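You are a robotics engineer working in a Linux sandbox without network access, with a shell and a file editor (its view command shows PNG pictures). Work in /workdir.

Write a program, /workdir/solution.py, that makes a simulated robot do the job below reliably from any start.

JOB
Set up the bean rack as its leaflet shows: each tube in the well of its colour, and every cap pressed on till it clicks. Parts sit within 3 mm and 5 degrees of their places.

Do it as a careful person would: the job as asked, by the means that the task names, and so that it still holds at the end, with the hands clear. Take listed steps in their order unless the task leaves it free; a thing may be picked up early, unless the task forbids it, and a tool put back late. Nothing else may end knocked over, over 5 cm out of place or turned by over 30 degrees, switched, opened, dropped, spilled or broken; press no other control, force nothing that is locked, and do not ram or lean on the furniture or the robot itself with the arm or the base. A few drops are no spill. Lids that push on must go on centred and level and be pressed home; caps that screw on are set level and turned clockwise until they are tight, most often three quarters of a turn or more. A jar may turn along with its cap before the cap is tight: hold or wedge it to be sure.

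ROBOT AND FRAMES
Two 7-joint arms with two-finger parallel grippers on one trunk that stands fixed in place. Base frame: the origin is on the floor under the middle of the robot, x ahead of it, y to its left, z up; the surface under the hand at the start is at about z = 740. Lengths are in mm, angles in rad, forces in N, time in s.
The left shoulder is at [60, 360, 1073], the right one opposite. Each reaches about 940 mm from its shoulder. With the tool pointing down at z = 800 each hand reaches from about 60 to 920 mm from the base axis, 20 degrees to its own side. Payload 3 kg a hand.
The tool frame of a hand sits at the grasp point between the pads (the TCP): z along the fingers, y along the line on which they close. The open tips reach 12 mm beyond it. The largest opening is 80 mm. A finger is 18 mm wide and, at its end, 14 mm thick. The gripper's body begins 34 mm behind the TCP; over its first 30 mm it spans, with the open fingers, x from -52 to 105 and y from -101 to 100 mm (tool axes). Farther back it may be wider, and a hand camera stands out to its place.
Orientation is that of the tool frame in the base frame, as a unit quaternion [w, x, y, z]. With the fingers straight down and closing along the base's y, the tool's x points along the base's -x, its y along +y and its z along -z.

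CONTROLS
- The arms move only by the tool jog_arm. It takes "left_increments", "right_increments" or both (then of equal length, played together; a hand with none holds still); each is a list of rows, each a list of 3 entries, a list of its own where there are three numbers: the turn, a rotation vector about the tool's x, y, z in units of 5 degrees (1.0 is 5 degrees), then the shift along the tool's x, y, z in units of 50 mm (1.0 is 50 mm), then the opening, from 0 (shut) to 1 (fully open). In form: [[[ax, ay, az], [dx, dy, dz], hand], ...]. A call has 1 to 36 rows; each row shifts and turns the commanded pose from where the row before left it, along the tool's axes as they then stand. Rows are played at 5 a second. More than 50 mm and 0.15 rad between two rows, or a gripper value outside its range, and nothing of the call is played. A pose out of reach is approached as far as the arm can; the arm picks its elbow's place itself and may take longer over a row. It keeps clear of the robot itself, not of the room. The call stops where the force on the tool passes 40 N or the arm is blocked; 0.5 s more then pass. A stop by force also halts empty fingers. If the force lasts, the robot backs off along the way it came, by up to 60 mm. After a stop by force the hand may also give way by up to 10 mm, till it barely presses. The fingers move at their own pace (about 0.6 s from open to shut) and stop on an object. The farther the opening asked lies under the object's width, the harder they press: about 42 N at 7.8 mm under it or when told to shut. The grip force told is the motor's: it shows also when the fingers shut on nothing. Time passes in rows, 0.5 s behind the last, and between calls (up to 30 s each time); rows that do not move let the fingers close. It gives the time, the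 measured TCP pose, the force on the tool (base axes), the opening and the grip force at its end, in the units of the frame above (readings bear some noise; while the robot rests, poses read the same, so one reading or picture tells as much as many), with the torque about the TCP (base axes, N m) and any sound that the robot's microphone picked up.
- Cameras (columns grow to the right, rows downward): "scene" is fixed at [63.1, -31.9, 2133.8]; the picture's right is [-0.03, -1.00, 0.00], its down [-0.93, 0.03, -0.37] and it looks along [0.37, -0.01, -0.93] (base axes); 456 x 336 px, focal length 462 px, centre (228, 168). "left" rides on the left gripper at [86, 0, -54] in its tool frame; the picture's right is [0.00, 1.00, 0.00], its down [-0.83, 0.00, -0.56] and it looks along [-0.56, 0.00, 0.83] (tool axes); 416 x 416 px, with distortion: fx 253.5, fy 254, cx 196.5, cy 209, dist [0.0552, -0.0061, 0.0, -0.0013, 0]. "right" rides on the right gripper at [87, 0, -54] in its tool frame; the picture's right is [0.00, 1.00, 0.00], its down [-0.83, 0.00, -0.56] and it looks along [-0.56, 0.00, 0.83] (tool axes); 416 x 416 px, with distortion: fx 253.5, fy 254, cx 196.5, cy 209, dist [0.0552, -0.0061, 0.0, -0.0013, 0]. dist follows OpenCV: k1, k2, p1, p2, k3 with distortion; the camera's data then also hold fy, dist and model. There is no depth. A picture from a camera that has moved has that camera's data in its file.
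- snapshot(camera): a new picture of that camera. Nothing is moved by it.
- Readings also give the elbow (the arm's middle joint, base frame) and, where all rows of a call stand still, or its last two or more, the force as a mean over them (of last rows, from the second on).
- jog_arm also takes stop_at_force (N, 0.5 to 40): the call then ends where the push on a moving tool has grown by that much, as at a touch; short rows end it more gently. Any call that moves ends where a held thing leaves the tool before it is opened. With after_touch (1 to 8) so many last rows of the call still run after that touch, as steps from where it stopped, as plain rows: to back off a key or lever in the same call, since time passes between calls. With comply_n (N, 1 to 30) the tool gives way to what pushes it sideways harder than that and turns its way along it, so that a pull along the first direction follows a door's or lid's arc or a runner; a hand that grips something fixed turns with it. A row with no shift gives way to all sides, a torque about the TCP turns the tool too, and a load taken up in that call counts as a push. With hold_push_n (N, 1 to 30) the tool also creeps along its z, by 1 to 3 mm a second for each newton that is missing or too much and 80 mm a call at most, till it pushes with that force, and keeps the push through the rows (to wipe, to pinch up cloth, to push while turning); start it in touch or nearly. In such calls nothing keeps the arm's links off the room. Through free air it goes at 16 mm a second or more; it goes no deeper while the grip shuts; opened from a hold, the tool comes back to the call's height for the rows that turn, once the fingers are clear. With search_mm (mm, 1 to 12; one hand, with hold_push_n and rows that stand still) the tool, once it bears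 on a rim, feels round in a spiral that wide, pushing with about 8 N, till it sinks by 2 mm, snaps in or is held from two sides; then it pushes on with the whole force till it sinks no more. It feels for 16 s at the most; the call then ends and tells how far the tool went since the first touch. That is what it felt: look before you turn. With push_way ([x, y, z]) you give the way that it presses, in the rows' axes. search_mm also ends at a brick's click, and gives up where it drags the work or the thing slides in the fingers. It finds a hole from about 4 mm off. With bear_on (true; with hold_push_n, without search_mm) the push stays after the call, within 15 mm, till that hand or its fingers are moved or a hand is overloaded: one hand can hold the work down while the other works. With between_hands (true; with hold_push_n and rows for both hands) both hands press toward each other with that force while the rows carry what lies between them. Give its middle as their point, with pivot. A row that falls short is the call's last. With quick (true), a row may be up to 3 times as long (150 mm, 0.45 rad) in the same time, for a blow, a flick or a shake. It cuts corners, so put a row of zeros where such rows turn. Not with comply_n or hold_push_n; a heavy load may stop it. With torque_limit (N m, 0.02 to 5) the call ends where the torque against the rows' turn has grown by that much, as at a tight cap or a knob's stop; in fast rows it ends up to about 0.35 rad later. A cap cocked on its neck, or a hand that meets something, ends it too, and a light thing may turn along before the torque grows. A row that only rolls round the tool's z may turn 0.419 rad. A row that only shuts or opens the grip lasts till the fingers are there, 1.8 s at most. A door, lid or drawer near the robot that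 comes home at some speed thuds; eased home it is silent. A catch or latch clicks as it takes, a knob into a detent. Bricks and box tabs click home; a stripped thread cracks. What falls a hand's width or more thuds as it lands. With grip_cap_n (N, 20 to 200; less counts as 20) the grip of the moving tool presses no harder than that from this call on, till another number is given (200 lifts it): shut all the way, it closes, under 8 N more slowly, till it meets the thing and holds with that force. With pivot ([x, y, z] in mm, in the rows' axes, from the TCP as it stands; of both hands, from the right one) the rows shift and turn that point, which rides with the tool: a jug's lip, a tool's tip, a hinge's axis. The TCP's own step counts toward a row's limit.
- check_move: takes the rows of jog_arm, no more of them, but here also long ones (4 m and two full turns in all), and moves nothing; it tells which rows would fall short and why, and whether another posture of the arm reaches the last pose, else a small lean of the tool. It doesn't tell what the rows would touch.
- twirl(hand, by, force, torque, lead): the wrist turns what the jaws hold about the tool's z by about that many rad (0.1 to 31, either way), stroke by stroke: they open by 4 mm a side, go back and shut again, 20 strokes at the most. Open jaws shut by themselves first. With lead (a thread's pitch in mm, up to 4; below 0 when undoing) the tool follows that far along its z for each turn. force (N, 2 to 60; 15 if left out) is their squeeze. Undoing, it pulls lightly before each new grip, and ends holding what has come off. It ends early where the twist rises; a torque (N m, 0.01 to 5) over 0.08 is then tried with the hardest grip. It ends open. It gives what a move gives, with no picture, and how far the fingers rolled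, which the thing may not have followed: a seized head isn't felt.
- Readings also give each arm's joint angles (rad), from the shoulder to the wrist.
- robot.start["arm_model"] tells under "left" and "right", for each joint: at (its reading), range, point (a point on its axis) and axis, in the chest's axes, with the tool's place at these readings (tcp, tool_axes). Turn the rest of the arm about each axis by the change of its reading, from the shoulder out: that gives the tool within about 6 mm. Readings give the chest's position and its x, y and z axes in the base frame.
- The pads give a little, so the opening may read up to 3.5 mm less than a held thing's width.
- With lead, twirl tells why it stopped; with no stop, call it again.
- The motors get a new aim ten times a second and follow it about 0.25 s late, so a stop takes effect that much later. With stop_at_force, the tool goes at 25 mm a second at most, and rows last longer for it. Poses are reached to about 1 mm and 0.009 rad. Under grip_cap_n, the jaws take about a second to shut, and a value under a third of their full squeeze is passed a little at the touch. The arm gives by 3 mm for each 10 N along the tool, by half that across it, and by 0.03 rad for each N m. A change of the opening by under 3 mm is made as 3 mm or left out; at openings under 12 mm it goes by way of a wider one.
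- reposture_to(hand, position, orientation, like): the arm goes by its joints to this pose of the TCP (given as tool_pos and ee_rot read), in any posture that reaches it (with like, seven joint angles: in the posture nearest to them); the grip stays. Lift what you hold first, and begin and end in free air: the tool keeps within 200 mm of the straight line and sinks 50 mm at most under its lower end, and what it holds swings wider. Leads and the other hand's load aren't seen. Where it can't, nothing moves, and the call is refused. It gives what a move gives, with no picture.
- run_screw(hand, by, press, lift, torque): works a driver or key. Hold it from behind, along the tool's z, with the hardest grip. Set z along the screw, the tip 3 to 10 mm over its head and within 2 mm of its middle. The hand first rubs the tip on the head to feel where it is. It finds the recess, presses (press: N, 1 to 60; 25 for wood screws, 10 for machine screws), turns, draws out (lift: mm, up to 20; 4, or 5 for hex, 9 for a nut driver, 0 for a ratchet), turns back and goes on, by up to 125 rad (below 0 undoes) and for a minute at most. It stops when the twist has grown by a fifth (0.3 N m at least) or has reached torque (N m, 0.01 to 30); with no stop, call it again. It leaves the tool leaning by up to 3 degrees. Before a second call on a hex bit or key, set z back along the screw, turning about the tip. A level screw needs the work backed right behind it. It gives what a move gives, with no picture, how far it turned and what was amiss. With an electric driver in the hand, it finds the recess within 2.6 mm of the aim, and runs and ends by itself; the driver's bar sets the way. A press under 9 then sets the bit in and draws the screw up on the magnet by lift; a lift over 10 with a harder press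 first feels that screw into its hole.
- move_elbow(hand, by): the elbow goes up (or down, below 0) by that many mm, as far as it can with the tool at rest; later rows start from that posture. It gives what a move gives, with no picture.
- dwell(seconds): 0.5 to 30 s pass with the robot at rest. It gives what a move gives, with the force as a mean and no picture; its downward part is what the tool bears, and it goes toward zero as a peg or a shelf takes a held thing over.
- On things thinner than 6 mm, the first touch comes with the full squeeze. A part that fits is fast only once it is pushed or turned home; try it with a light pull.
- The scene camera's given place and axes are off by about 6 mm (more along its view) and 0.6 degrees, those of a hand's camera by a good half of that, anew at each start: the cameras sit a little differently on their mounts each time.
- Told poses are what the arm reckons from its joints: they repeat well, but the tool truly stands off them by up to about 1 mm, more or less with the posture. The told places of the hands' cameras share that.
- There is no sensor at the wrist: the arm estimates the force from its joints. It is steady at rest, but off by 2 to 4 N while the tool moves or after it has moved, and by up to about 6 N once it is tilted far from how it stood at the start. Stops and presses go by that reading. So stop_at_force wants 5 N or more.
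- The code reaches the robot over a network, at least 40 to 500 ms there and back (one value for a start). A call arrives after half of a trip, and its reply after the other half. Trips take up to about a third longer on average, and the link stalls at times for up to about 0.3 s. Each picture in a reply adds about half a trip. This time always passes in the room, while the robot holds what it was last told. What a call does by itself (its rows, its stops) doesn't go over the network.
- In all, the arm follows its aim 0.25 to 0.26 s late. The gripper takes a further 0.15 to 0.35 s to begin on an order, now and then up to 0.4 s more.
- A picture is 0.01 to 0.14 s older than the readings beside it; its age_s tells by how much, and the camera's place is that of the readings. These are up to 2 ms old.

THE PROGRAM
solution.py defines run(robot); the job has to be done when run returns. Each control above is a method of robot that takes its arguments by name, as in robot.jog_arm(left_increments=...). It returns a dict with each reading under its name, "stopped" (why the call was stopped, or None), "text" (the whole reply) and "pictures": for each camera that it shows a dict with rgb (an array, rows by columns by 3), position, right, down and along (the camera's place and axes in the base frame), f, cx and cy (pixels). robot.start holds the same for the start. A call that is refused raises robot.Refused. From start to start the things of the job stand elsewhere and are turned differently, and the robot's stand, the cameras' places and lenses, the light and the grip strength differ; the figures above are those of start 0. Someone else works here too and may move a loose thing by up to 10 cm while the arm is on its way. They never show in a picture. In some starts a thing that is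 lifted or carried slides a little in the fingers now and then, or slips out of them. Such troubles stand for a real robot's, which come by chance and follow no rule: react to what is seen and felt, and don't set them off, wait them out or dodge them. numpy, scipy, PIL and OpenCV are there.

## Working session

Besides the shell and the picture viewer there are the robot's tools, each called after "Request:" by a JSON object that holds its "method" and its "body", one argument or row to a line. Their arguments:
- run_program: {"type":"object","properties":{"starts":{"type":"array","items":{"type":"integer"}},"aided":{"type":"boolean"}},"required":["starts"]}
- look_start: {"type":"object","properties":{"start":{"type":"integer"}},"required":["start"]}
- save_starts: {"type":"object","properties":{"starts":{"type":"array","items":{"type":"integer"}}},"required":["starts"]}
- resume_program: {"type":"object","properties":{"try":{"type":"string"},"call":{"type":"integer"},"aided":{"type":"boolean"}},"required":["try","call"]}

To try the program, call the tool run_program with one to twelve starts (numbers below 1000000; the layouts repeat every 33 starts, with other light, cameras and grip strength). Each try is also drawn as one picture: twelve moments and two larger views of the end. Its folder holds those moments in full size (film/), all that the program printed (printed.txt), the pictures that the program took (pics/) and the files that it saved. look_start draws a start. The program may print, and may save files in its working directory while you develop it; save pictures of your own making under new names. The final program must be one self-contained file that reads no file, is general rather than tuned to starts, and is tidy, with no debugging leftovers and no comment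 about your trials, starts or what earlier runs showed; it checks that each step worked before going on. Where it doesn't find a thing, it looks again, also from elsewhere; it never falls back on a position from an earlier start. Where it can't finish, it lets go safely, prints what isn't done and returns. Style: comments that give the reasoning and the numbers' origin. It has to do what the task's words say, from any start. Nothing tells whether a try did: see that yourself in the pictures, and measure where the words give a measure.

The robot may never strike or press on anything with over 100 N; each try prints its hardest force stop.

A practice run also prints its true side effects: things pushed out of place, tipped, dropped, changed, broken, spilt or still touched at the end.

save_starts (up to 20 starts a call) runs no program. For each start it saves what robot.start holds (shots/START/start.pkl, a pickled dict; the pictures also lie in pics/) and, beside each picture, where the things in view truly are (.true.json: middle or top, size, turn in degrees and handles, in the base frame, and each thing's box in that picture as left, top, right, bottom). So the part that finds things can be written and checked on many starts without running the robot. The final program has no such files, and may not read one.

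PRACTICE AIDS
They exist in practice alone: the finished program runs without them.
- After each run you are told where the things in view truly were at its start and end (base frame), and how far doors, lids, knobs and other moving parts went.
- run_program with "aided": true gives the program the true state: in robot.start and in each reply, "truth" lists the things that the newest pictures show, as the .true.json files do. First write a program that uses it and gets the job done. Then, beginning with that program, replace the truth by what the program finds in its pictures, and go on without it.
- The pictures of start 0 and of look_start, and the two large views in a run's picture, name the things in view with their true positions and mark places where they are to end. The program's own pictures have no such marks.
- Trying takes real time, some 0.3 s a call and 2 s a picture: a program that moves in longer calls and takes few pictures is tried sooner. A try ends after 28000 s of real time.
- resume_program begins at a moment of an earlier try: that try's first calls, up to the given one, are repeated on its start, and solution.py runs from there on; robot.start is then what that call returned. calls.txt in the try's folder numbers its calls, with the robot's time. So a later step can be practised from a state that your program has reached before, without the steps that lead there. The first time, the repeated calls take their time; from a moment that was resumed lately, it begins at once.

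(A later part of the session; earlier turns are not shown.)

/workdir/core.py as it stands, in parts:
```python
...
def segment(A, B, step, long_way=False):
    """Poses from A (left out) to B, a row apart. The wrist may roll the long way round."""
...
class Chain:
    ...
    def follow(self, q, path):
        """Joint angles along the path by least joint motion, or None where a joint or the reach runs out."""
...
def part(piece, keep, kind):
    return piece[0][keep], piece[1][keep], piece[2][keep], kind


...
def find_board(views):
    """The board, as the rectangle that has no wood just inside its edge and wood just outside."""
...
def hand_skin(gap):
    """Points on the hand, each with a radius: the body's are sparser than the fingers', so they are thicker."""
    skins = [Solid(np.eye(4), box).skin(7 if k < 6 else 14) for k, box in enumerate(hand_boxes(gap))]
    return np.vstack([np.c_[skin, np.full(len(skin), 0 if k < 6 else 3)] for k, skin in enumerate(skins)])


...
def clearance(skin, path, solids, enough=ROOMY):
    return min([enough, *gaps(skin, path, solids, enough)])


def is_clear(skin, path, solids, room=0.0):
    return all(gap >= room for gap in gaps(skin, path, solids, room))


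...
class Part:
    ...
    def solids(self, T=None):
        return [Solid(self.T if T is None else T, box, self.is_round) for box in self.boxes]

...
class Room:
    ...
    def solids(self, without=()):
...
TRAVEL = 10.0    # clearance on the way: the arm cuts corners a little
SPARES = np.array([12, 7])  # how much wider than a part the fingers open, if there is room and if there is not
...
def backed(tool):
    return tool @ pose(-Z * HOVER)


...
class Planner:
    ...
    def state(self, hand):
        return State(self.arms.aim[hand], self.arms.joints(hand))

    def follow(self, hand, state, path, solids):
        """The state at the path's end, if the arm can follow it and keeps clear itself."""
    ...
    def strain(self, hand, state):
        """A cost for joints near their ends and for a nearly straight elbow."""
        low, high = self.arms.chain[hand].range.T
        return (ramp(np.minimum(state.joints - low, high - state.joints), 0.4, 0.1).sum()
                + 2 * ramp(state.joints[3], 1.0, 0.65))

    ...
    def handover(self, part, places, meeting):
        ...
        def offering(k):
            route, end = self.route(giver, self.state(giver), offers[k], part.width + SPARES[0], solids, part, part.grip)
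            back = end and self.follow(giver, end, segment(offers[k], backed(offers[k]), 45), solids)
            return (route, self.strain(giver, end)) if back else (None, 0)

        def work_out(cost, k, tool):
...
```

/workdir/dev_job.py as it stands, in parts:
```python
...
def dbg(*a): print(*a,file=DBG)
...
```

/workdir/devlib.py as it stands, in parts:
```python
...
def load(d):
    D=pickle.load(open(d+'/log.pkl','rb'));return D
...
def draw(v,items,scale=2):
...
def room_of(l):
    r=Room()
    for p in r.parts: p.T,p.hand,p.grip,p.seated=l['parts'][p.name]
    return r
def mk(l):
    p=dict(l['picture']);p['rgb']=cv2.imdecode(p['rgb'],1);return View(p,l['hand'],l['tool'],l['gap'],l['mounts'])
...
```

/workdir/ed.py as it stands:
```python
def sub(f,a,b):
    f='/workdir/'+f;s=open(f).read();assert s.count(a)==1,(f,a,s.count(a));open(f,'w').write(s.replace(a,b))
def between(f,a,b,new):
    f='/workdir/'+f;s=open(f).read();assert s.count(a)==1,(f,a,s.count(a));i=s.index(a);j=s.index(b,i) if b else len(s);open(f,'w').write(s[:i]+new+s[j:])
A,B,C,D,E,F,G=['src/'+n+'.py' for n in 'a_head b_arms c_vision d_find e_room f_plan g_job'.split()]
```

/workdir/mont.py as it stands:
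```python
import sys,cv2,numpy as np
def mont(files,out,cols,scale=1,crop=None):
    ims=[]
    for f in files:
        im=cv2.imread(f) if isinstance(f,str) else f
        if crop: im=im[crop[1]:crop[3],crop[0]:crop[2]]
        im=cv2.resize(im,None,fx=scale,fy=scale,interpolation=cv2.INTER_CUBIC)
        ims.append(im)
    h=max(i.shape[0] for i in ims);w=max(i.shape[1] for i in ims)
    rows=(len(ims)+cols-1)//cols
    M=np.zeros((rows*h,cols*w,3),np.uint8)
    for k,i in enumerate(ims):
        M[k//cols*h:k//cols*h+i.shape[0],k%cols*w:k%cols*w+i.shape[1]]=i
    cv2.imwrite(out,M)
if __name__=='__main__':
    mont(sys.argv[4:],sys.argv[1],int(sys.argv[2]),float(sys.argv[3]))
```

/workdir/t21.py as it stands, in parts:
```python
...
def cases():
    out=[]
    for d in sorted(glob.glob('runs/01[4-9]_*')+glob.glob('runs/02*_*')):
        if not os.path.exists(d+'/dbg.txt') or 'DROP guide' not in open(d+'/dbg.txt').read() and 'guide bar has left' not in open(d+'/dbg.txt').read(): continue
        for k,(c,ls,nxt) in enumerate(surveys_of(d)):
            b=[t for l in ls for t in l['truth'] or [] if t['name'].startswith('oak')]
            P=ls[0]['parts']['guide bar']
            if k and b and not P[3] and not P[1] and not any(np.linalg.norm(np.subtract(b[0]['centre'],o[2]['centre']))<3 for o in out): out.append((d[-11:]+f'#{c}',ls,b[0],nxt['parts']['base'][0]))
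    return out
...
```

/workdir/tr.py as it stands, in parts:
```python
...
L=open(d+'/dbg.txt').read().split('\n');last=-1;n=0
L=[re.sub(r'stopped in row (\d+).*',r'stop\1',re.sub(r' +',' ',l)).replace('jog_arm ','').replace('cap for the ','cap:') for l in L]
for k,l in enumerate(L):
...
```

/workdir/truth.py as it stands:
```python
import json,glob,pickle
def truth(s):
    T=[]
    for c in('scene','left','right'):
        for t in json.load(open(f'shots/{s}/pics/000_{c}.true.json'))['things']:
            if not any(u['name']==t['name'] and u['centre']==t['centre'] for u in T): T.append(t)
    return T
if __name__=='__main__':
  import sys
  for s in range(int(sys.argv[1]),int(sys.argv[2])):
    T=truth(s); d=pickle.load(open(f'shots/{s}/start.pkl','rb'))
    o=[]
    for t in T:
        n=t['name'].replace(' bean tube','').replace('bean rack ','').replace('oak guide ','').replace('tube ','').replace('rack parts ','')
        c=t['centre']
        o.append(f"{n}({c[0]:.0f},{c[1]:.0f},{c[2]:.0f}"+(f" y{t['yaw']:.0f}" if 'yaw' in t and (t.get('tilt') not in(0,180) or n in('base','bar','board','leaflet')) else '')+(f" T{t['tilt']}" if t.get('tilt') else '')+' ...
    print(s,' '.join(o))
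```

Request:
{"method": "run_program", "body": {
  "starts": [99,100,101,135,103,104,105,106,108,142,110,111],
  "aided": true
}}

```text
start 99: the program ran to its end; ended at 631 s after 316 calls; force stops 0; side effects: none; picture: runs/021_start99/film.png
truly, at the start (base frame, mm): bean rack base middle [699.0, 17.0, 788.0], turned -91.0 degrees; oak guide bar middle [565.0, 18.0, 770.0], turned -91.0 degrees; red bean tube middle [550.0, 280.0, 804.0], turned -173.0 degrees; yellow bean tube middle [646.0, 301.0, 803.0], turned 22.0 degrees; green bean tube middle [442.0, 197.0, 755.0], turned -77.0 degrees; blue bean tube middle [720.0, 301.0, 803.0], turned -91.0 degrees; purple bean tube middle [827.0, 181.0, 755.0], turned -90.0 degrees; tube cap middle [818.0, 76.0, 749.0], turned 168.0 degrees; tube cap middle [682.0, -238.0, 765.0], turned 89.0 degrees; tube cap middle [492.0, -90.0, 757.0], turned -121.0 degrees; tube cap middle [675.0, -169.0, 765.0], turned 81.0 degrees; tube cap middle [511.0, -277.0, 757.0], turned 74.0 degrees; rack parts board middle [640.0, 18.0, 752.0], turned -91.0 degrees; bean rack leaflet middle [915.0, -322.0, 873.0], turned -90.0 degrees; red napkin middle [603.0, -479.0, 748.0], its own corners [[572.0, -352.0, 741.0], [641.0, -534.0, 754.0], [619.0, -432.0, 755.0], [730.0, -485.0, 749.0]], 36% lying open
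truly, at the end (base frame, mm): bean rack base middle [329.0, 21.0, 772.0], turned -91.0 degrees; oak guide bar middle [336.0, 21.0, 797.0], turned -91.0 degrees; red bean tube middle [336.0, 122.0, 800.0], turned 157.0 degrees; yellow bean tube middle [336.0, 72.0, 800.0], turned 22.0 degrees; green bean tube middle [336.0, 21.0, 800.0], turned 10.0 degrees; blue bean tube middle [336.0, -29.0, 800.0], turned -121.0 degrees; purple bean tube middle [333.0, -79.0, 800.0], turned 101.0 degrees; tube cap middle [336.0, -29.0, 842.0], turned -4.0 degrees; tube cap middle [333.0, -79.0, 842.0], turned 119.0 degrees; tube cap middle [336.0, 72.0, 842.0], turned 175.0 degrees; tube cap middle [336.0, 21.0, 842.0], turned 125.0 degrees; tube cap middle [336.0, 122.0, 842.0], turned 115.0 degrees; red napkin middle [603.0, -479.0, 748.0], its own corners [[572.0, -352.0, 741.0], [641.0, -534.0, 754.0], [619.0, -432.0, 755.0], [730.0, -485.0, 749.0]], 36% lying open
Looking again, as the seat of the purple tube is not where it was
The rack is set up, and all five caps have clicked.

start 100: the program ran to its end; ended at 455 s after 240 calls; force stops 0; side effects: none; picture: runs/021_start100/film.png
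truly, at the start (base frame, mm): bean rack base middle [699.0, 9.0, 788.0], turned 115.0 degrees; oak guide bar middle [565.0, 0.0, 770.0], turned -90.0 degrees; red bean tube middle [479.0, 132.0, 788.0], turned -117.0 degrees; yellow bean tube middle [750.0, 194.0, 803.0], turned 38.0 degrees; green bean tube middle [522.0, 219.0, 804.0], turned 42.0 degrees; blue bean tube middle [755.0, 279.0, 803.0], turned 107.0 degrees; purple bean tube middle [441.0, -36.0, 755.0], turned -56.0 degrees; tube cap middle [698.0, -184.0, 765.0], turned -46.0 degrees; tube cap middle [685.0, -255.0, 765.0], turned 90.0 degrees; tube cap middle [497.0, -197.0, 758.0], turned -82.0 degrees; tube cap middle [603.0, -277.0, 765.0], turned -104.0 degrees; tube cap middle [543.0, -263.0, 765.0], turned -172.0 degrees; rack parts board middle [640.0, 0.0, 752.0], turned -90.0 degrees; red napkin middle [603.0, -479.0, 748.0], its own corners [[572.0, -352.0, 741.0], [641.0, -534.0, 754.0], [619.0, -432.0, 755.0], [730.0, -485.0, 749.0]], 36% lying open; bean rack leaflet middle [914.0, -242.0, 873.0], turned -90.0 degrees
truly, at the end (base frame, mm): bean rack base middle [327.0, 1.0, 772.0], turned 90.0 degrees; oak guide bar middle [321.0, 2.0, 797.0], turned -90.0 degrees; red bean tube middle [321.0, -98.0, 800.0], turned -133.0 degrees; yellow bean tube middle [321.0, -49.0, 799.0], turned 9.0 degrees; green bean tube middle [322.0, 2.0, 799.0], turned -3.0 degrees; blue bean tube middle [321.0, 52.0, 800.0], turned 48.0 degrees; purple bean tube middle [321.0, 102.0, 800.0], turned 94.0 degrees; tube cap middle [322.0, 2.0, 842.0], turned -1.0 degrees; tube cap middle [321.0, 52.0, 842.0], turned 136.0 degrees; tube cap middle [321.0, -49.0, 842.0], turned -3.0 degrees; tube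 cap middle [321.0, -98.0, 842.0], turned -45.0 degrees; tube cap middle [321.0, 102.0, 842.0], turned -128.0 degrees; red napkin middle [603.0, -479.0, 748.0], its own corners [[572.0, -352.0, 741.0], [641.0, -534.0, 754.0], [619.0, -432.0, 755.0], [730.0, -485.0, 749.0]], 36% lying open
The rack is set up, and all five caps have clicked.

start 101: the program ran to its end; ended at 726 s after 312 calls; force stops 0; side effects: none; picture: runs/021_start101/film.png
truly, at the start (base frame, mm): bean rack base middle [752.0, 4.0, 787.0], turned 177.0 degrees; oak guide bar middle [565.0, 0.0, 770.0], turned -90.0 degrees; red bean tube middle [465.0, 199.0, 788.0], turned -147.0 degrees; yellow bean tube middle [827.0, 82.0, 755.0], turned -98.0 degrees; green bean tube middle [489.0, 257.0, 788.0], turned 125.0 degrees; blue bean tube middle [751.0, 250.0, 803.0], turned -151.0 degrees; purple bean tube middle [698.0, 122.0, 803.0], turned 18.0 degrees; tube cap middle [664.0, -279.0, 765.0], turned 111.0 degrees; tube cap middle [532.0, -266.0, 765.0], turned 78.0 degrees; tube cap middle [497.0, -23.0, 758.0], turned 82.0 degrees; tube cap middle [586.0, -186.0, 765.0], turned 77.0 degrees; tube cap middle [660.0, -81.0, 765.0], turned -105.0 degrees; rack parts board middle [640.0, 0.0, 752.0], turned -90.0 degrees; red napkin middle [603.0, -479.0, 748.0], its own corners [[572.0, -352.0, 741.0], [641.0, -534.0, 754.0], [619.0, -432.0, 755.0], [730.0, -485.0, 749.0]], 36% lying open; bean rack leaflet middle [892.0, -293.0, 873.0], turned -89.0 degrees
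truly, at the end (base frame, mm): bean rack base middle [331.0, 2.0, 772.0], turned -90.0 degrees; oak guide bar middle [336.0, 2.0, 797.0], turned -90.0 degrees; red bean tube middle [337.0, 103.0, 800.0], turned -178.0 degrees; yellow bean tube middle [337.0, 52.0, 800.0], turned -102.0 degrees; green bean tube middle [336.0, 2.0, 800.0], turned 35.0 degrees; blue bean tube middle [337.0, -47.0, 800.0], turned 146.0 degrees; purple bean tube middle [337.0, -97.0, 800.0], turned -26.0 degrees; tube cap middle [337.0, 103.0, 842.0], turned 156.0 degrees; tube cap middle [337.0, -47.0, 842.0], turned 105.0 degrees; tube cap middle [337.0, 52.0, 842.0], turned 21.0 degrees; tube cap middle [337.0, -97.0, 842.0], turned 106.0 degrees; tube cap middle [336.0, 2.0, 842.0], turned -74.0 degrees; red napkin middle [603.0, -479.0, 748.0], its own corners [[572.0, -352.0, 741.0], [641.0, -534.0, 754.0], [619.0, -432.0, 755.0], [730.0, -485.0, 749.0]], 36% lying open; bean rack leaflet middle [892.0, -293.0, 873.0], turned -89.0 degrees
Looking again, as the green tube has left the fingers
The rack is set up, and all five caps have clicked.

start 135: the program ran to its end; ended at 537 s after 269 calls; force stops 0; side effects: none; picture: runs/021_start135/film.png
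truly, at the start (base frame, mm): bean rack base middle [778.0, 148.0, 788.0], turned -81.0 degrees; oak guide bar middle [615.0, 100.0, 770.0], turned -90.0 degrees; red bean tube middle [661.0, 294.0, 804.0], turned 90.0 degrees; yellow bean tube middle [672.0, 102.0, 804.0], turned -35.0 degrees; green bean tube middle [523.0, 237.0, 788.0], turned -150.0 degrees; blue bean tube middle [800.0, 358.0, 803.0], turned -147.0 degrees; purple bean tube middle [699.0, 453.0, 755.0], turned 180.0 degrees; tube cap middle [743.0, -146.0, 765.0], turned 97.0 degrees; tube cap middle [582.0, -155.0, 765.0], turned -27.0 degrees; tube cap middle [496.0, 18.0, 749.0], turned 92.0 degrees; tube cap middle [660.0, -115.0, 765.0], turned -61.0 degrees; tube cap middle [593.0, -82.0, 765.0], turned 110.0 degrees; rack parts board middle [690.0, 100.0, 752.0], turned -90.0 degrees; red napkin middle [653.0, -379.0, 748.0], its own corners [[622.0, -252.0, 741.0], [691.0, -434.0, 754.0], [669.0, -332.0, 755.0], [780.0, -385.0, 749.0]], 36% lying open; bean rack leaflet middle [960.0, -170.0, 873.0], turned -90.0 degrees
truly, at the end (base frame, mm): bean rack base middle [379.0, -1.0, 772.0], turned -90.0 degrees; oak guide bar middle [385.0, 0.0, 797.0], turned -90.0 degrees; red bean tube middle [384.0, 100.0, 800.0], turned 44.0 degrees; yellow bean tube middle [385.0, 50.0, 800.0], turned -4.0 degrees; green bean tube middle [386.0, -1.0, 800.0], turned 180.0 degrees; blue bean tube middle [385.0, -50.0, 800.0], turned 139.0 degrees; purple bean tube middle [385.0, -99.0, 800.0], turned 56.0 degrees; tube cap middle [384.0, 100.0, 842.0], turned 141.0 degrees; tube cap middle [386.0, -1.0, 842.0], turned 2.0 degrees; tube cap middle [385.0, -50.0, 842.0], turned 118.0 degrees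; tube cap middle [385.0, 50.0, 842.0], turned -34.0 degrees; tube cap middle [385.0, -99.0, 842.0], turned 125.0 degrees; red napkin middle [653.0, -379.0, 748.0], its own corners [[622.0, -252.0, 741.0], [691.0, -434.0, 754.0], [669.0, -332.0, 755.0], [780.0, -385.0, 749.0]], 36% lying open
The rack is set up, and all five caps have clicked.

start 103: the program ran to its end; ended at 1202 s after 522 calls; force stops 1, the hardest at 40 N; side effects: none; picture: runs/021_start103/film.png
truly, at the start (base frame, mm): bean rack base middle [749.0, -7.0, 788.0], turned -90.0 degrees; oak guide bar middle [615.0, -8.0, 770.0], turned -90.0 degrees; red bean tube middle [637.0, 314.0, 788.0], turned -81.0 degrees; yellow bean tube middle [806.0, 189.0, 803.0], turned -18.0 degrees; green bean tube middle [575.0, 252.0, 804.0], turned -118.0 degrees; blue bean tube middle [796.0, 247.0, 803.0], turned 116.0 degrees; purple bean tube middle [689.0, 182.0, 803.0], turned -90.0 degrees; tube cap middle [548.0, -144.0, 758.0], turned -117.0 degrees; tube cap middle [585.0, -237.0, 765.0], turned -108.0 degrees; tube cap middle [869.0, 45.0, 749.0], turned 97.0 degrees; tube cap middle [657.0, -286.0, 765.0], turned -36.0 degrees; tube cap middle [681.0, -203.0, 765.0], turned 38.0 degrees; rack parts board middle [690.0, -8.0, 752.0], turned -90.0 degrees; bean rack leaflet middle [944.0, -299.0, 873.0], turned -92.0 degrees; red napkin middle [653.0, -479.0, 748.0], its own corners [[622.0, -352.0, 741.0], [691.0, -534.0, 754.0], [669.0, -432.0, 755.0], [780.0, -485.0, 749.0]], 36% lying open
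truly, at the end (base frame, mm): bean rack base middle [380.0, -9.0, 772.0], turned -89.0 degrees; oak guide bar middle [386.0, -9.0, 797.0], turned -90.0 degrees; red bean tube middle [384.0, 91.0, 800.0], turned 177.0 degrees; yellow bean tube middle [385.0, 42.0, 800.0], turned 102.0 degrees; green bean tube middle [386.0, -8.0, 800.0], turned -147.0 degrees; blue bean tube middle [387.0, -58.0, 800.0], turned 72.0 degrees; purple bean tube middle [387.0, -109.0, 800.0], turned -136.0 degrees; tube cap middle [384.0, 91.0, 842.0], turned -164.0 degrees; tube cap middle [387.0, -58.0, 842.0], turned -78.0 degrees; tube cap middle [387.0, -109.0, 842.0], turned -82.0 degrees; tube cap middle [385.0, 42.0, 842.0], turned 10.0 degrees; tube cap middle [386.0, -8.0, 842.0], turned 68.0 degrees; red napkin middle [653.0, -479.0, 748.0], its own corners [[622.0, -352.0, 741.0], [691.0, -534.0, 754.0], [669.0, -432.0, 755.0], [780.0, -485.0, 749.0]], 36% lying open
Looking again, as the red tube has left the fingers
Looking again, as the yellow tube has left the fingers
Looking again, as there is no place to leave the cap for the green tube
Looking again, as it found no way there; nothing moved
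Looking again, as the cap for the purple tube has left the fingers
Looking again, as the left arm did not get there: stopped in row 5 (left hand): the force on the tool passed its limit at 40 N (the readings are from after the stop); the commanded pose is now the measured one
The rack is set up, and all five caps have clicked.

start 104: the program ran to its end; ended at 584 s after 272 calls; force stops 0; side effects: none; picture: runs/021_start104/film.png
truly, at the start (base frame, mm): bean rack base middle [784.0, 27.0, 785.0], turned 0.0 degrees; oak guide bar middle [567.0, -53.0, 770.0], turned -88.0 degrees; red bean tube middle [445.0, 97.0, 755.0], turned 94.0 degrees; yellow bean tube middle [681.0, 142.0, 803.0], turned -111.0 degrees; green bean tube middle [548.0, 229.0, 804.0], turned 55.0 degrees; blue bean tube middle [636.0, 208.0, 803.0], turned 39.0 degrees; purple bean tube middle [640.0, -121.0, 804.0], turned -30.0 degrees; tube cap middle [688.0, -391.0, 749.0], turned 174.0 degrees; tube cap middle [723.0, -178.0, 765.0], turned -163.0 degrees; tube cap middle [711.0, -60.0, 765.0], turned -119.0 degrees; tube cap middle [552.0, -310.0, 765.0], turned -177.0 degrees; tube cap middle [456.0, -253.0, 749.0], turned -77.0 degrees; bean rack leaflet middle [903.0, -333.0, 873.0], turned -89.0 degrees; red napkin middle [603.0, -529.0, 748.0], its own corners [[572.0, -402.0, 741.0], [641.0, -584.0, 754.0], [619.0, -482.0, 755.0], [730.0, -535.0, 749.0]], 36% lying open; rack parts board middle [642.0, -50.0, 752.0], turned -88.0 degrees
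truly, at the end (base frame, mm): bean rack base middle [325.0, 12.0, 772.0], turned -88.0 degrees; oak guide bar middle [331.0, 12.0, 797.0], turned -88.0 degrees; red bean tube middle [329.0, 112.0, 800.0], turned 102.0 degrees; yellow bean tube middle [330.0, 62.0, 800.0], turned -156.0 degrees; green bean tube middle [331.0, 13.0, 800.0], turned 14.0 degrees; blue bean tube middle [332.0, -38.0, 800.0], turned -4.0 degrees; purple bean tube middle [334.0, -88.0, 800.0], turned 3.0 degrees; tube cap middle [332.0, -38.0, 842.0], turned -112.0 degrees; tube cap middle [334.0, -88.0, 842.0], turned -116.0 degrees; tube cap middle [331.0, 13.0, 842.0], turned -99.0 degrees; tube cap middle [329.0, 112.0, 842.0], turned -115.0 degrees; tube cap middle [330.0, 62.0, 842.0], turned 109.0 degrees
The rack is set up, and all five caps have clicked.

start 105: the program ran to its end; ended at 487 s after 241 calls; force stops 0; side effects: none; picture: runs/021_start105/film.png
truly, at the start (base frame, mm): bean rack base middle [699.0, -50.0, 788.0], turned -90.0 degrees; oak guide bar middle [565.0, -50.0, 770.0], turned -90.0 degrees; red bean tube middle [464.0, 33.0, 788.0], turned -30.0 degrees; yellow bean tube middle [836.0, 162.0, 755.0], turned 89.0 degrees; green bean tube middle [540.0, 199.0, 804.0], turned -85.0 degrees; blue bean tube middle [713.0, 209.0, 803.0], turned 134.0 degrees; purple bean tube middle [645.0, 183.0, 803.0], turned -41.0 degrees; tube cap middle [568.0, -296.0, 765.0], turned -144.0 degrees; tube cap middle [497.0, -171.0, 758.0], turned 172.0 degrees; tube cap middle [499.0, -27.0, 758.0], turned -99.0 degrees; tube cap middle [627.0, -177.0, 765.0], turned -95.0 degrees; tube cap middle [732.0, -320.0, 765.0], turned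 -147.0 degrees; rack parts board middle [640.0, -50.0, 752.0], turned -90.0 degrees; bean rack leaflet middle [899.0, -245.0, 873.0], turned -86.0 degrees
truly, at the end (base frame, mm): bean rack base middle [329.0, -1.0, 772.0], turned -90.0 degrees; oak guide bar middle [335.0, 0.0, 797.0], turned -90.0 degrees; red bean tube middle [336.0, 99.0, 800.0], turned -33.0 degrees; yellow bean tube middle [335.0, 49.0, 800.0], turned 11.0 degrees; green bean tube middle [334.0, 0.0, 799.0], turned -130.0 degrees; blue bean tube middle [334.0, -51.0, 799.0], turned 75.0 degrees; purple bean tube middle [335.0, -100.0, 800.0], turned -85.0 degrees; tube cap middle [334.0, 0.0, 842.0], turned -84.0 degrees; tube cap middle [335.0, 49.0, 842.0], turned 129.0 degrees; tube cap middle [334.0, -51.0, 842.0], turned -161.0 degrees; tube cap middle [335.0, -100.0, 842.0], turned -65.0 degrees; tube cap middle [336.0, 99.0, 842.0], turned -73.0 degrees
The rack is set up, and all five caps have clicked.

start 106: the program ran to its end; ended at 584 s after 277 calls; force stops 0; side effects: none; picture: runs/021_start106/film.png
truly, at the start (base frame, mm): bean rack base middle [699.0, 50.0, 788.0], turned -90.0 degrees; oak guide bar middle [565.0, 50.0, 770.0], turned -90.0 degrees; red bean tube middle [559.0, 237.0, 804.0], turned 39.0 degrees; yellow bean tube middle [745.0, 282.0, 803.0], turned -23.0 degrees; green bean tube middle [482.0, 243.0, 788.0], turned -32.0 degrees; blue bean tube middle [726.0, 232.0, 803.0], turned 12.0 degrees; purple bean tube middle [672.0, 265.0, 803.0], turned -161.0 degrees; tube cap middle [528.0, -171.0, 765.0], turned -65.0 degrees; tube cap middle [637.0, -206.0, 765.0], turned -162.0 degrees; tube cap middle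 [732.0, -288.0, 749.0], turned -107.0 degrees; tube cap middle [513.0, -244.0, 757.0], turned 44.0 degrees; tube cap middle [497.0, 24.0, 758.0], turned 18.0 degrees; red napkin middle [603.0, -429.0, 748.0], its own corners [[572.0, -302.0, 741.0], [641.0, -484.0, 754.0], [619.0, -382.0, 755.0], [730.0, -435.0, 749.0]], 36% lying open; bean rack leaflet middle [888.0, -206.0, 873.0], turned -89.0 degrees; rack parts board middle [640.0, 50.0, 752.0], turned -90.0 degrees
truly, at the end (base frame, mm): bean rack base middle [331.0, -1.0, 772.0], turned -89.0 degrees; oak guide bar middle [337.0, -1.0, 797.0], turned -89.0 degrees; red bean tube middle [335.0, 100.0, 800.0], turned 12.0 degrees; yellow bean tube middle [336.0, 49.0, 800.0], turned -36.0 degrees; green bean tube middle [338.0, -2.0, 800.0], turned -77.0 degrees; blue bean tube middle [337.0, -50.0, 800.0], turned -33.0 degrees; purple bean tube middle [338.0, -100.0, 800.0], turned 155.0 degrees; tube cap middle [338.0, -100.0, 842.0], turned -34.0 degrees; tube cap middle [337.0, -50.0, 842.0], turned -131.0 degrees; tube cap middle [338.0, -2.0, 842.0], turned 93.0 degrees; tube cap middle [336.0, 49.0, 842.0], turned 95.0 degrees; tube cap middle [335.0, 100.0, 842.0], turned 77.0 degrees; red napkin middle [603.0, -429.0, 748.0], its own corners [[572.0, -302.0, 741.0], [641.0, -484.0, 754.0], [619.0, -382.0, 755.0], [730.0, -435.0, 749.0]], 36% lying open
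Looking again, as the cap for the yellow tube is not where it was
The rack is set up, and all five caps have clicked.

start 108: the program ran to its end; ended at 512 s after 256 calls; force stops 0; side effects: none; picture: runs/021_start108/film.png
truly, at the start (base frame, mm): bean rack base middle [699.0, 50.0, 788.0], turned -90.0 degrees; oak guide bar middle [565.0, 50.0, 770.0], turned -90.0 degrees; red bean tube middle [592.0, 402.0, 755.0], turned 180.0 degrees; yellow bean tube middle [835.0, 282.0, 755.0], turned -89.0 degrees; green bean tube middle [520.0, 269.0, 804.0], turned 173.0 degrees; blue bean tube middle [700.0, 286.0, 803.0], turned 88.0 degrees; purple bean tube middle [628.0, 204.0, 804.0], turned -4.0 degrees; tube cap middle [529.0, -254.0, 757.0], turned 132.0 degrees; tube cap middle [729.0, -221.0, 765.0], turned -29.0 degrees; tube cap middle [663.0, -188.0, 765.0], turned 84.0 degrees; tube cap middle [632.0, -252.0, 758.0], turned 140.0 degrees; tube cap middle [547.0, -147.0, 765.0], turned 57.0 degrees; red napkin middle [603.0, -429.0, 748.0], its own corners [[572.0, -302.0, 741.0], [641.0, -484.0, 754.0], [619.0, -382.0, 755.0], [730.0, -435.0, 749.0]], 36% lying open; rack parts board middle [640.0, 50.0, 752.0], turned -90.0 degrees; bean rack leaflet middle [904.0, -239.0, 873.0], turned -92.0 degrees
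truly, at the end (base frame, mm): bean rack base middle [328.0, 0.0, 772.0], turned -90.0 degrees; oak guide bar middle [334.0, 0.0, 797.0], turned -90.0 degrees; red bean tube middle [333.0, 101.0, 799.0], turned 4.0 degrees; yellow bean tube middle [334.0, 51.0, 800.0], turned -123.0 degrees; green bean tube middle [333.0, 0.0, 800.0], turned 127.0 degrees; blue bean tube middle [335.0, -49.0, 800.0], turned 29.0 degrees; purple bean tube middle [334.0, -99.0, 800.0], turned -48.0 degrees; tube cap middle [333.0, 0.0, 842.0], turned 153.0 degrees; tube cap middle [333.0, 101.0, 842.0], turned 46.0 degrees; tube cap middle [334.0, 51.0, 842.0], turned 130.0 degrees; tube cap middle [335.0, -49.0, 842.0], turned 147.0 degrees; tube cap middle [334.0, -99.0, 842.0], turned 72.0 degrees; red napkin middle [603.0, -429.0, 748.0], its own corners [[572.0, -302.0, 741.0], [641.0, -484.0, 754.0], [619.0, -382.0, 755.0], [730.0, -435.0, 749.0]], 36% lying open
The rack is set up, and all five caps have clicked.

start 142: the program ran to its end; ended at 584 s after 291 calls; force stops 0; side effects: none; picture: runs/021_start142/film.png
truly, at the start (base frame, mm): bean rack base middle [830.0, 94.0, 788.0], turned 100.0 degrees; oak guide bar middle [665.0, 100.0, 770.0], turned -90.0 degrees; red bean tube middle [717.0, 307.0, 804.0], turned -137.0 degrees; yellow bean tube middle [836.0, 346.0, 803.0], turned -175.0 degrees; green bean tube middle [630.0, 347.0, 804.0], turned 131.0 degrees; blue bean tube middle [739.0, 463.0, 755.0], turned 177.0 degrees; purple bean tube middle [720.0, 53.0, 804.0], turned -1.0 degrees; tube cap middle [793.0, -149.0, 765.0], turned -33.0 degrees; tube cap middle [714.0, -86.0, 765.0], turned 66.0 degrees; tube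 cap middle [729.0, -160.0, 765.0], turned -78.0 degrees; tube cap middle [657.0, -204.0, 758.0], turned 48.0 degrees; tube cap middle [625.0, -123.0, 765.0], turned -162.0 degrees; red napkin middle [703.0, -379.0, 748.0], its own corners [[672.0, -252.0, 741.0], [741.0, -434.0, 754.0], [719.0, -332.0, 755.0], [830.0, -385.0, 749.0]], 36% lying open; rack parts board middle [740.0, 100.0, 752.0], turned -90.0 degrees
truly, at the end (base frame, mm): bean rack base middle [428.0, 1.0, 772.0], turned -90.0 degrees; oak guide bar middle [434.0, 1.0, 797.0], turned -90.0 degrees; red bean tube middle [434.0, 102.0, 800.0], turned -168.0 degrees; yellow bean tube middle [433.0, 52.0, 800.0], turned 169.0 degrees; green bean tube middle [434.0, 2.0, 800.0], turned 85.0 degrees; blue bean tube middle [433.0, -48.0, 800.0], turned -44.0 degrees; purple bean tube middle [434.0, -99.0, 800.0], turned -45.0 degrees; tube cap middle [433.0, -48.0, 842.0], turned -2.0 degrees; tube cap middle [434.0, -99.0, 842.0], turned 66.0 degrees; tube cap middle [434.0, 102.0, 842.0], turned -51.0 degrees; tube cap middle [434.0, 2.0, 842.0], turned 70.0 degrees; tube cap middle [433.0, 52.0, 842.0], turned -146.0 degrees; red napkin middle [703.0, -379.0, 748.0], its own corners [[672.0, -252.0, 741.0], [741.0, -434.0, 754.0], [719.0, -332.0, 755.0], [830.0, -385.0, 749.0]], 36% lying open
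Looking again, as the fingers missed the cap for the red tube
The rack is set up, and all five caps have clicked.

start 110: the program ran to its end; ended at 506 s after 245 calls; force stops 0; side effects: none; picture: runs/021_start110/film.png
truly, at the start (base frame, mm): bean rack base middle [708.0, 0.0, 788.0], turned -94.0 degrees; oak guide bar middle [572.0, -16.0, 770.0], turned -91.0 degrees; red bean tube middle [557.0, 223.0, 804.0], turned -68.0 degrees; yellow bean tube middle [772.0, 189.0, 803.0], turned -90.0 degrees; green bean tube middle [464.0, 118.0, 788.0], turned -165.0 degrees; blue bean tube middle [655.0, 232.0, 803.0], turned 71.0 degrees; purple bean tube middle [625.0, -81.0, 804.0], turned 9.0 degrees; tube cap middle [730.0, -208.0, 765.0], turned 89.0 degrees; tube cap middle [458.0, -205.0, 749.0], turned 168.0 degrees; tube cap middle [637.0, -255.0, 765.0], turned 68.0 degrees; tube cap middle [717.0, -272.0, 765.0], turned -65.0 degrees; tube cap middle [544.0, -291.0, 765.0], turned -75.0 degrees; rack parts board middle [647.0, -17.0, 752.0], turned -91.0 degrees
truly, at the end (base frame, mm): bean rack base middle [337.0, 11.0, 772.0], turned -91.0 degrees; oak guide bar middle [343.0, 12.0, 797.0], turned -91.0 degrees; red bean tube middle [344.0, 112.0, 800.0], turned -101.0 degrees; yellow bean tube middle [345.0, 62.0, 800.0], turned -138.0 degrees; green bean tube middle [343.0, 12.0, 800.0], turned -136.0 degrees; blue bean tube middle [343.0, -38.0, 800.0], turned 26.0 degrees; purple bean tube middle [342.0, -88.0, 800.0], turned 25.0 degrees; tube cap middle [343.0, 12.0, 842.0], turned 148.0 degrees; tube cap middle [342.0, -88.0, 842.0], turned 72.0 degrees; tube cap middle [344.0, 112.0, 842.0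], turned 111.0 degrees; tube cap middle [345.0, 62.0, 842.0], turned -21.0 degrees; tube cap middle [343.0, -38.0, 842.0], turned -60.0 degrees
The rack is set up, and all five caps have clicked.

start 111: the program ran to its end; ended at 641 s after 280 calls; force stops 0; side effects: none; picture: runs/021_start111/film.png
truly, at the start (base frame, mm): bean rack base middle [799.0, 50.0, 788.0], turned -90.0 degrees; oak guide bar middle [665.0, 50.0, 770.0], turned -90.0 degrees; red bean tube middle [562.0, 165.0, 788.0], turned 116.0 degrees; yellow bean tube middle [668.0, 409.0, 755.0], turned 177.0 degrees; green bean tube middle [630.0, 364.0, 788.0], turned 129.0 degrees; blue bean tube middle [854.0, 270.0, 803.0], turned 50.0 degrees; purple bean tube middle [861.0, 403.0, 755.0], turned -5.0 degrees; tube cap middle [800.0, -161.0, 765.0], turned 57.0 degrees; tube cap middle [598.0, -8.0, 758.0], turned 159.0 degrees; tube cap middle [725.0, -116.0, 765.0], turned -176.0 degrees; tube cap middle [763.0, -287.0, 749.0], turned 150.0 degrees; tube cap middle [656.0, -256.0, 757.0], turned -64.0 degrees; rack parts board middle [740.0, 50.0, 752.0], turned -90.0 degrees
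truly, at the end (base frame, mm): bean rack base middle [428.0, -1.0, 772.0], turned -89.0 degrees; oak guide bar middle [435.0, -1.0, 797.0], turned -90.0 degrees; red bean tube middle [433.0, 99.0, 800.0], turned 101.0 degrees; yellow bean tube middle [433.0, 49.0, 800.0], turned 11.0 degrees; green bean tube middle [434.0, -1.0, 800.0], turned 100.0 degrees; blue bean tube middle [436.0, -51.0, 800.0], turned -25.0 degrees; purple bean tube middle [435.0, -101.0, 800.0], turned -154.0 degrees; tube cap middle [436.0, -51.0, 842.0], turned 87.0 degrees; tube cap middle [434.0, -1.0, 842.0], turned 88.0 degrees; tube cap middle [433.0, 99.0, 842.0], turned -145.0 degrees; tube cap middle [435.0, -101.0, 842.0], turned -152.0 degrees; tube cap middle [433.0, 49.0, 842.0], turned -51.0 degrees; red napkin middle [703.0, -429.0, 748.0], its own corners [[672.0, -302.0, 741.0], [741.0, -484.0, 754.0], [719.0, -382.0, 755.0], [830.0, -435.0, 749.0]], 36% lying open
The rack is set up, and all five caps have clicked.
```

```bash
cd /workdir && cat > tr2.py <<'E'
import sys,re
# tr2.py dir from_call to_call : compact log
d=sys.argv[1];a,b=int(sys.argv[2]),int(sys.argv[3]);n=0;prev=None
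for l in open(d+'/dbg.txt'):
    m=re.search(r'#(\d+)',l);n=int(m.group(1)) if m else n
    if a<=n<=b:
        l=re.sub(r'stopped in row (\d+).*',r'stop\1',re.sub(r' +',' ',l.rstrip())).replace('jog_arm ','').replace('cap for the ','cap:')
        key=re.match(r' fit (see_grip|see_on_rack|look_again) v\d+',l);key=key and key.group(0)
        if not(key and key==prev): print(l[:int(sys.argv[4]) if len(sys.argv)>4 else 130])
        prev=key
E
grep -n '!!' runs/021_start103/dbg.txt | cut -c1-100; grep survey runs/021_start103/dbg.txt | tr '\n' ' '; grep survey runs/021_start99/dbg.txt | tr '\n' ' '
```

```text
178:  !! step Trouble('the red tube has left the fingers')
378:  !! step Trouble('the yellow tube has left the fingers')
776:  !! leave Trouble('there is no place to leave the cap for the green tube')
777:  !! step Trouble('there is no place to leave the cap for the green tube')
780:  !! leave Trouble('there is no place to leave the cap for the green tube')
781:  !! survey Refused('it found no way there; nothing moved')
934:  !! hand_over Trouble('the cap for the purple tube has left the fingers')
935:  !! step Trouble('the cap for the purple tube has left the fingers')
1110:  !! hand_over Trouble('the left arm did not get there: stopped in row 5 (left hand): the force
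1111:  !! step Trouble('the left arm did not get there: stopped in row 5 (left hand): the force on t
#0 t0 survey #71 t160 survey #145 t343 survey #303 t725 survey   !! survey Refused('it found no way there; nothing moved') #319 t760 survey #405 t933 survey #455 t1058 survey #0 t0 survey #151 t312 survey 
```

```bash
cd /workdir && python3 tr2.py runs/021_start103 285 320; echo ...; python3 tr2.py runs/021_start103 392 405 ; echo ...;  python3 tr2.py runs/021_start103 436 490 150; echo; python3 tr2.py runs/021_start99 138 151
```

```text
#287 t656 step cap:green tube
 hollow look_again -0.61
 #290 t679 close_on cap:green tube left [863. 45.4 757.9] y165 l30
 gap 34.9 grip [ 0.5 0. 10. ] q [ 0.2 1.4 0.3 0.8 -0.6 0.5 -2.7]
 #294 t686 hand_over cap:green tube
 fit see_grip v83 d[-1. -0.4 2.1] r[0.1 0.4 0.1] sh0.55 n51
 fit see_grip v84 d[-0.1 0.2 -0. ] r[0. 0.2 0. ] sh0.81 n32
 fit see_grip v85 d[ 3. -0.6 0.7] r[ 0.3 -0.1 0. ] sh0.33 n40
 fit see_grip v86 d[-0.8 -0. 2.3] r[-0.3 -0.4 -0.2] sh0.53 n47
 -> False
 #303 t725 leave cap:green tube
 !! leave Trouble('there is no place to leave the cap:green tube')
 !! step Trouble('there is no place to leave the cap:green tube')
#303 t725 survey
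 #303 t725 leave cap:green tube
 !! leave Trouble('there is no place to leave the cap:green tube')
 !! survey Refused('it found no way there; nothing moved')
#319 t760 survey
 #319 t760 leave cap:green tube
 fit see_grip v94 d[ 1.1 -0.2 -2.1] r[-0.1 -0.3 -0.1] sh1.00 n48
...
 #392 right [387. -57.1 846.7] F[-2.1 -1.7 14.2] gap34.7
 #393 right [386.6 -56.7 845.9] F[-2.8 -2.4 20.5] gap34.7 snap
 #394 right [386.2 -56.8 846.2] F[-0.9 -1.8 1. ] gap34.7
 fit see_on_rack v117 d[0.8 1.5 2.5] r[-1.3 -0.6 0. ] sh0.84 n58
#397 t913 step cap:purple tube
 hollow look_again -0.67
 #400 t922 close_on cap:purple tube left [628.1 193.1 770.6] y-60 l0
 gap 35.3 grip [-0.4 0. 5.6] q [ 0.1 0.6 0.1 2. -0.2 0.5 -0.6]
 #404 t929 hand_over cap:purple tube
 #405 left [628.1 192.6 900.7] F[ 0.5 -0.4 -1.4] gap25.2 stop5
 !! hand_over Trouble('the cap:purple tube has left the fingers')
 !! step Trouble('the cap:purple tube has left the fingers')
#405 t933 survey
...
#438 t1005 step cap:purple tube
 hollow look_again -0.68
 #441 t1021 close_on cap:purple tube left [628. 192.3 770.6] y-60 l0
 gap 34.9 grip [-0.4 0. 5. ] q [ 0.1 0.6 0.2 2. -0.2 0.5 -0.6]
 #445 t1028 hand_over cap:purple tube
 fit see_grip v136 d[ 0.2 -0.4 -0.6] r[ 0.1 -0.4 -0. ] sh0.53 n43
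 fit see_grip v137 d[-1.2 1.3 0.5] r[0.2 0. 0. ] sh0.53 n38
 #450 t1048 close_on cap:purple tube right [488.9 -8.9 883.4] y87 l69
 gap 35.1 grip [1.6 0. 5.4] q [ 0.4 0.4 0.1 2.3 1.8 1. -2.6]
 #455 left [489.3 71.8 869.1] F[0.3 2.6 3.4] gap47.9 stop5
 !! hand_over Trouble('the left arm did not get there: stop5
 !! step Trouble('the left arm did not get there: stop5
#455 t1058 survey
 #455 t1058 leave cap:purple tube
 #457 reposture_to left [ 605.1 329.6 1170.8] F[ 0.9 0.1 -0.9] gap47.9
 fit see_grip v138 d[ 0.3 0.1 -0.9] r[ 0. 1.6 -0. ] sh0.89 n35
 #459 t1068 lower cap:purple tube
 #462 right [ 630.3 -155.3 769.4] F[-0.6 -1.3 1.3] gap35.1 stop7
 -> True left [-0. -0.1 2.5] [ 630.3 -155.3 769.4] y87 l5
 hollow look_again -0.07
 #467 reposture_to right [ 604.8 -330.1 1169.9] F[-0.1 0.2 0.7] gap79.9

 #138 t285 hand_over purple tube
 fit see_grip v36 d[0. 0. 0.] r[0. 0. 0.] sh0.00 n13
 fit see_grip v37 d[-0.4 -0.3 0.6] r[ 0.1 0.3 -0. ] sh0.49 n45
 foil True
 #142 t296 close_on purple tube right [483.4 -26.2 895.8] y70 l63
 gap 29.8 grip [ 0.1 0. 32.8] q [ 0.6 0.2 -0.1 2.4 2. 0.8 -2.5]
 #149 reposture_to left [ 605. 330.4 1169.9] F[-1. -1.6 -1.5] gap41.9
 -> True
 fit see_grip v38 d[ 0.4 0.2 -0.4] r[-0.2 0.1 -0. ] sh0.89 n65
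 fit see_seat v38 d[-0.9 0.4 1.3] r[-0. 0.1 0.4] sh0.35 n83
 !! step Trouble('the seat of the purple tube is not where it was')
#151 t312 survey
 #151 t312 leave purple tube
 fit see_grip v39 d[ 0.3 0.2 -0.3] r[-0.1 0. -0. ] sh0.92 n65
```

```bash
cd /workdir && cat > t27.py <<'E'
from devlib import *
from mont import mont
d='runs/021_start103';D=load(d);L=D['log']
for k in (83,84,85,86,87,137): print(k,L[k]['hand'],L[k]['tag'],L[k]['call'],L[k]['tool'][:3,3],'z',L[k]['tool'][:3,2]*100,'y',L[k]['tool'][:3,1]*100,[ (n[-9:],p[2][:3,3],p[2][:3,2]*100) for n,p in L[k]['parts'].items() if p[1]],[(t['centre'],t['tilt']) for t in L[k]['truth'] if 'cap' in t['name'] and t['centre'][2]>860])
r=room_of(L[137]);V=[mk(l) for l in L[:14]];r.board=find_board(V)
for h,q,T0,path,q1,stop in D['jogs']:
    if stop and '40 N' in stop:
        print(h,q,q1,T0[:3,3],path[-1][:3,3],T0[:3,:3].T*100)
        for T in path: print(T[:3,3],[round(g) for g in [clearance(hand_skin(48),[T],[s],60) for s in r.solids()] if g<30])
ims=[]
for k in (83,84,85,86,136,137):
    l=L[k+1];v=mk(L[k]);p=[p for p in L[k+1]['parts'].values() if p[1]][0];tool=L[k]['tool'] if p[1]==L[k]['hand'] else L[k-1]['tool'];T=tool@p[2] if p[1]==L[k]['hand'] or k==84 else p[0]
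    ims.append(draw(v,[(cap_outline,T)],1))
mont(ims,'m.png',3,1)
E
OMP_NUM_THREADS=1 python3 t27.py;  grep -n "fit see_grip v8[3-6]" runs/021_start103/dbg.txt | awk '{print $4,$(NF-1),$NF}' | sort -k1,1 -k2,2r | awk '{c[$1]++; if(c[$1]<4) printf "%s %s %s | ",$1,$2,$3}'
```

```text
83 left hand_over 296 [490.1   0.2 979.8] z [-24.2 -66.4 -70.7] y [ 93.9 -34.4   0.2] [('reen tube', array([ 0.5,  0. , 10. ]), array([-50. ,   0. ,  86.6]))] [([488.0, -6.0, 972.0], 105)]
84 left hand_over 298 [489.9   0.2 880.3] z [ -0.4 -70.9 -70.5] y [100.   -0.2  -0.4] [('reen tube', array([-8.9, -0.3, 16.8]), array([-70.8,  -0. ,  70.6]))] [([490.0, -7.0, 872.0], 105)]
85 right see_offer 300 [ 489.9 -113.5  874.7] z [ -0.  100.    0.3] y [ -0.6  -0.3 100. ] [('reen tube', array([-8.3, -0.1, 16.5]), array([-68.9,  -0.1,  72.5]))] [([490.0, -7.0, 872.0], 105)]
86 left hand_over 303 [489.8   0.5 979.7] z [-29.3 -81.4 -50.2] y [ 62.2  23.7 -74.6] [('reen tube', array([2.4, 0.5, 8.5]), array([-43.4,   0. ,  90.1]))] [([486.0, -8.0, 974.0], 102)]
87 left tour 305 [ 420.   229.8 1080.1] z [-17.5  -0.2 -98.5] y [  0.2 100.   -0.2] [('reen tube', array([-1.7,  0.2, 13.5]), array([-50.8,  -0.3,  86.1]))] [([418.0, 230.0, 1070.0], 160)]
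137 right see_offer 450 [489.7 -93.5 915.6] z [ -0.4  93.3 -35.9] y [-99.9   1.3   4.5] [('rple tube', array([-0.2, -0.4,  4.5]), array([ -0.8,  -0.1, 100. ]))] [([490.0, -6.0, 880.0], 75)]
left [-0.3  0.9  0.7  2.2  1.6  1.3  1.7] [-0.4  0.8  0.6  2.2  1.5  1.4  1.7] [490.3  -0.4 879.5] [490.2  86.5 856.3] [[100.    0.2   0.1]
 [ -0.2  25.8  96.6]
 [  0.1 -96.6  25.8]]
[490.3  17.  874.9] [5, 14, 27, 18, 27, 27, 28]
[490.3  34.4 870.2] [1, 10, 27, 18, 29]
[490.2  51.8 865.6] [-4, 6, 27, 19, 29]
[490.2  69.2 860.9] [-9, 4, 30, 28, 29]
[490.2  86.5 856.3] [-13, 4]
v83 sh0.94 n31 | v83 sh0.94 n31 | v83 sh0.94 n31 | v84 sh0.87 n47 | v84 sh0.81 n32 | v84 sh0.80 n54 | v85 sh0.94 n36 | v85 sh0.84 n38 | v85 sh0.33 n40 | v86 sh0.87 n31 | v86 sh0.83 n30 | v86 sh0.82 n28 | 
```

View /workdir/m.png

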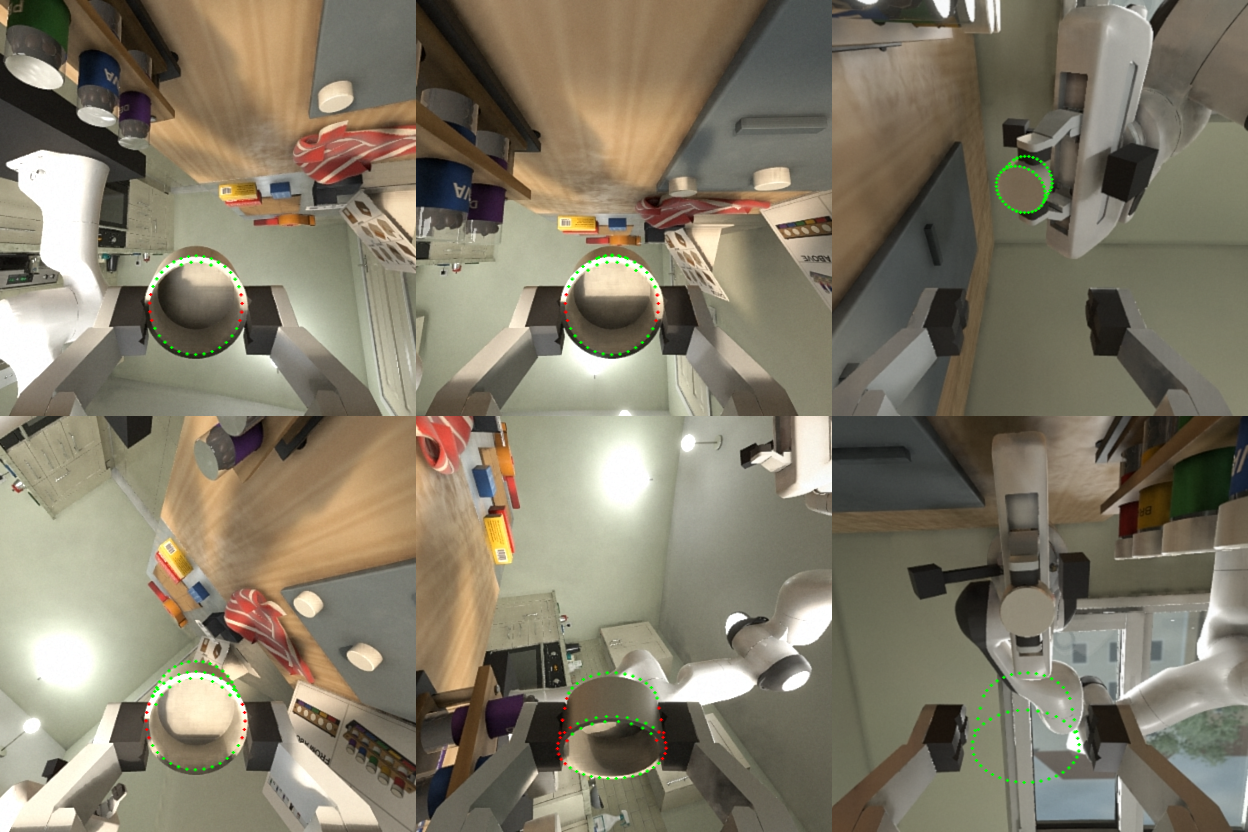

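```bash
cd /workdir && cat t19.py; cat > e9.py <<'E'
from ed import *
sub(F,'''            back = end and self.follow(giver, end, segment(offers[k], backed(offers[k]), 45), solids)
            return (route, self.strain(giver, end)) if back else (None, 0)
''','''            back = segment(offers[k], backed(offers[k]), 30)
            if end and is_clear(hand_skin(opening), back, solids, TRAVEL) and self.follow(giver, end, back, solids):
                return route, self.strain(giver, end)
            return None, 0
''')
sub(F,"            route, end = self.route(giver, self.state(giver), offers[k], part.width + SPARES[0], solids, part, part.grip)","""            opening = part.width + SPARES[0]
            route, end = self.route(giver, self.state(giver), offers[k], opening, solids, part, part.grip)""")
E
python3 e9.py
```

```text
from devlib import *
from multiprocessing import Pool
def one(d):
    cv2.setNumThreads(1);out=[]
    L=load(d)['log']
    for i,l in enumerate(L):
        if l['tag'] not in('line_up','hand_over') or not l['truth']: continue
        r=room_of(l);u=r.held_by(l['hand'])
        if not u: continue
        v=mk(l);P=v.tool@u.grip
        nm='tube cap' if u in r.caps else u.colour+' bean' if u in r.tubes else 'oak' if u is r.bar else None
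        if nm is None: continue
        ts=get(l['truth'],nm)
        if not ts: continue
        off=Z*(-5 if u is r.bar else 0)
        t=min(ts,key=lambda t:np.linalg.norm(t['centre']-P[:3,3]))
        def err(T): return np.linalg.norm(apply(T,off)-t['centre']),abs(np.degrees(np.arccos(np.clip(T[2,2],-1,1)))-t['tilt'])
        first=u.fit([v],P,GRIPPED,(3,2,1.5),v.tool);res=[first]
        if first[1]<.85 or max(err(first[0]))>3:
            for angle,along,across in itertools.product((0,-10,10,-20,20),(0,6,12,18,-6),(0,-7,7)):
                res.append(u.fit([v],v.tool@pose((across,0,along),turn(Y*angle*DEG))@u.grip,SLID,(5,3,2,1.5),v.tool))
        out.append((d[-2:],i,u.name,err(P),[(x[1],x[2],*err(x[0]),u.displacement(P,x[0])) for x in res]))
    return out
if __name__=='__main__':
    R=sum(Pool(2).map(one,sorted(glob.glob('runs/01[78]_*')),1),[]);pickle.dump(R,open('data/grips.pkl','wb'))
```

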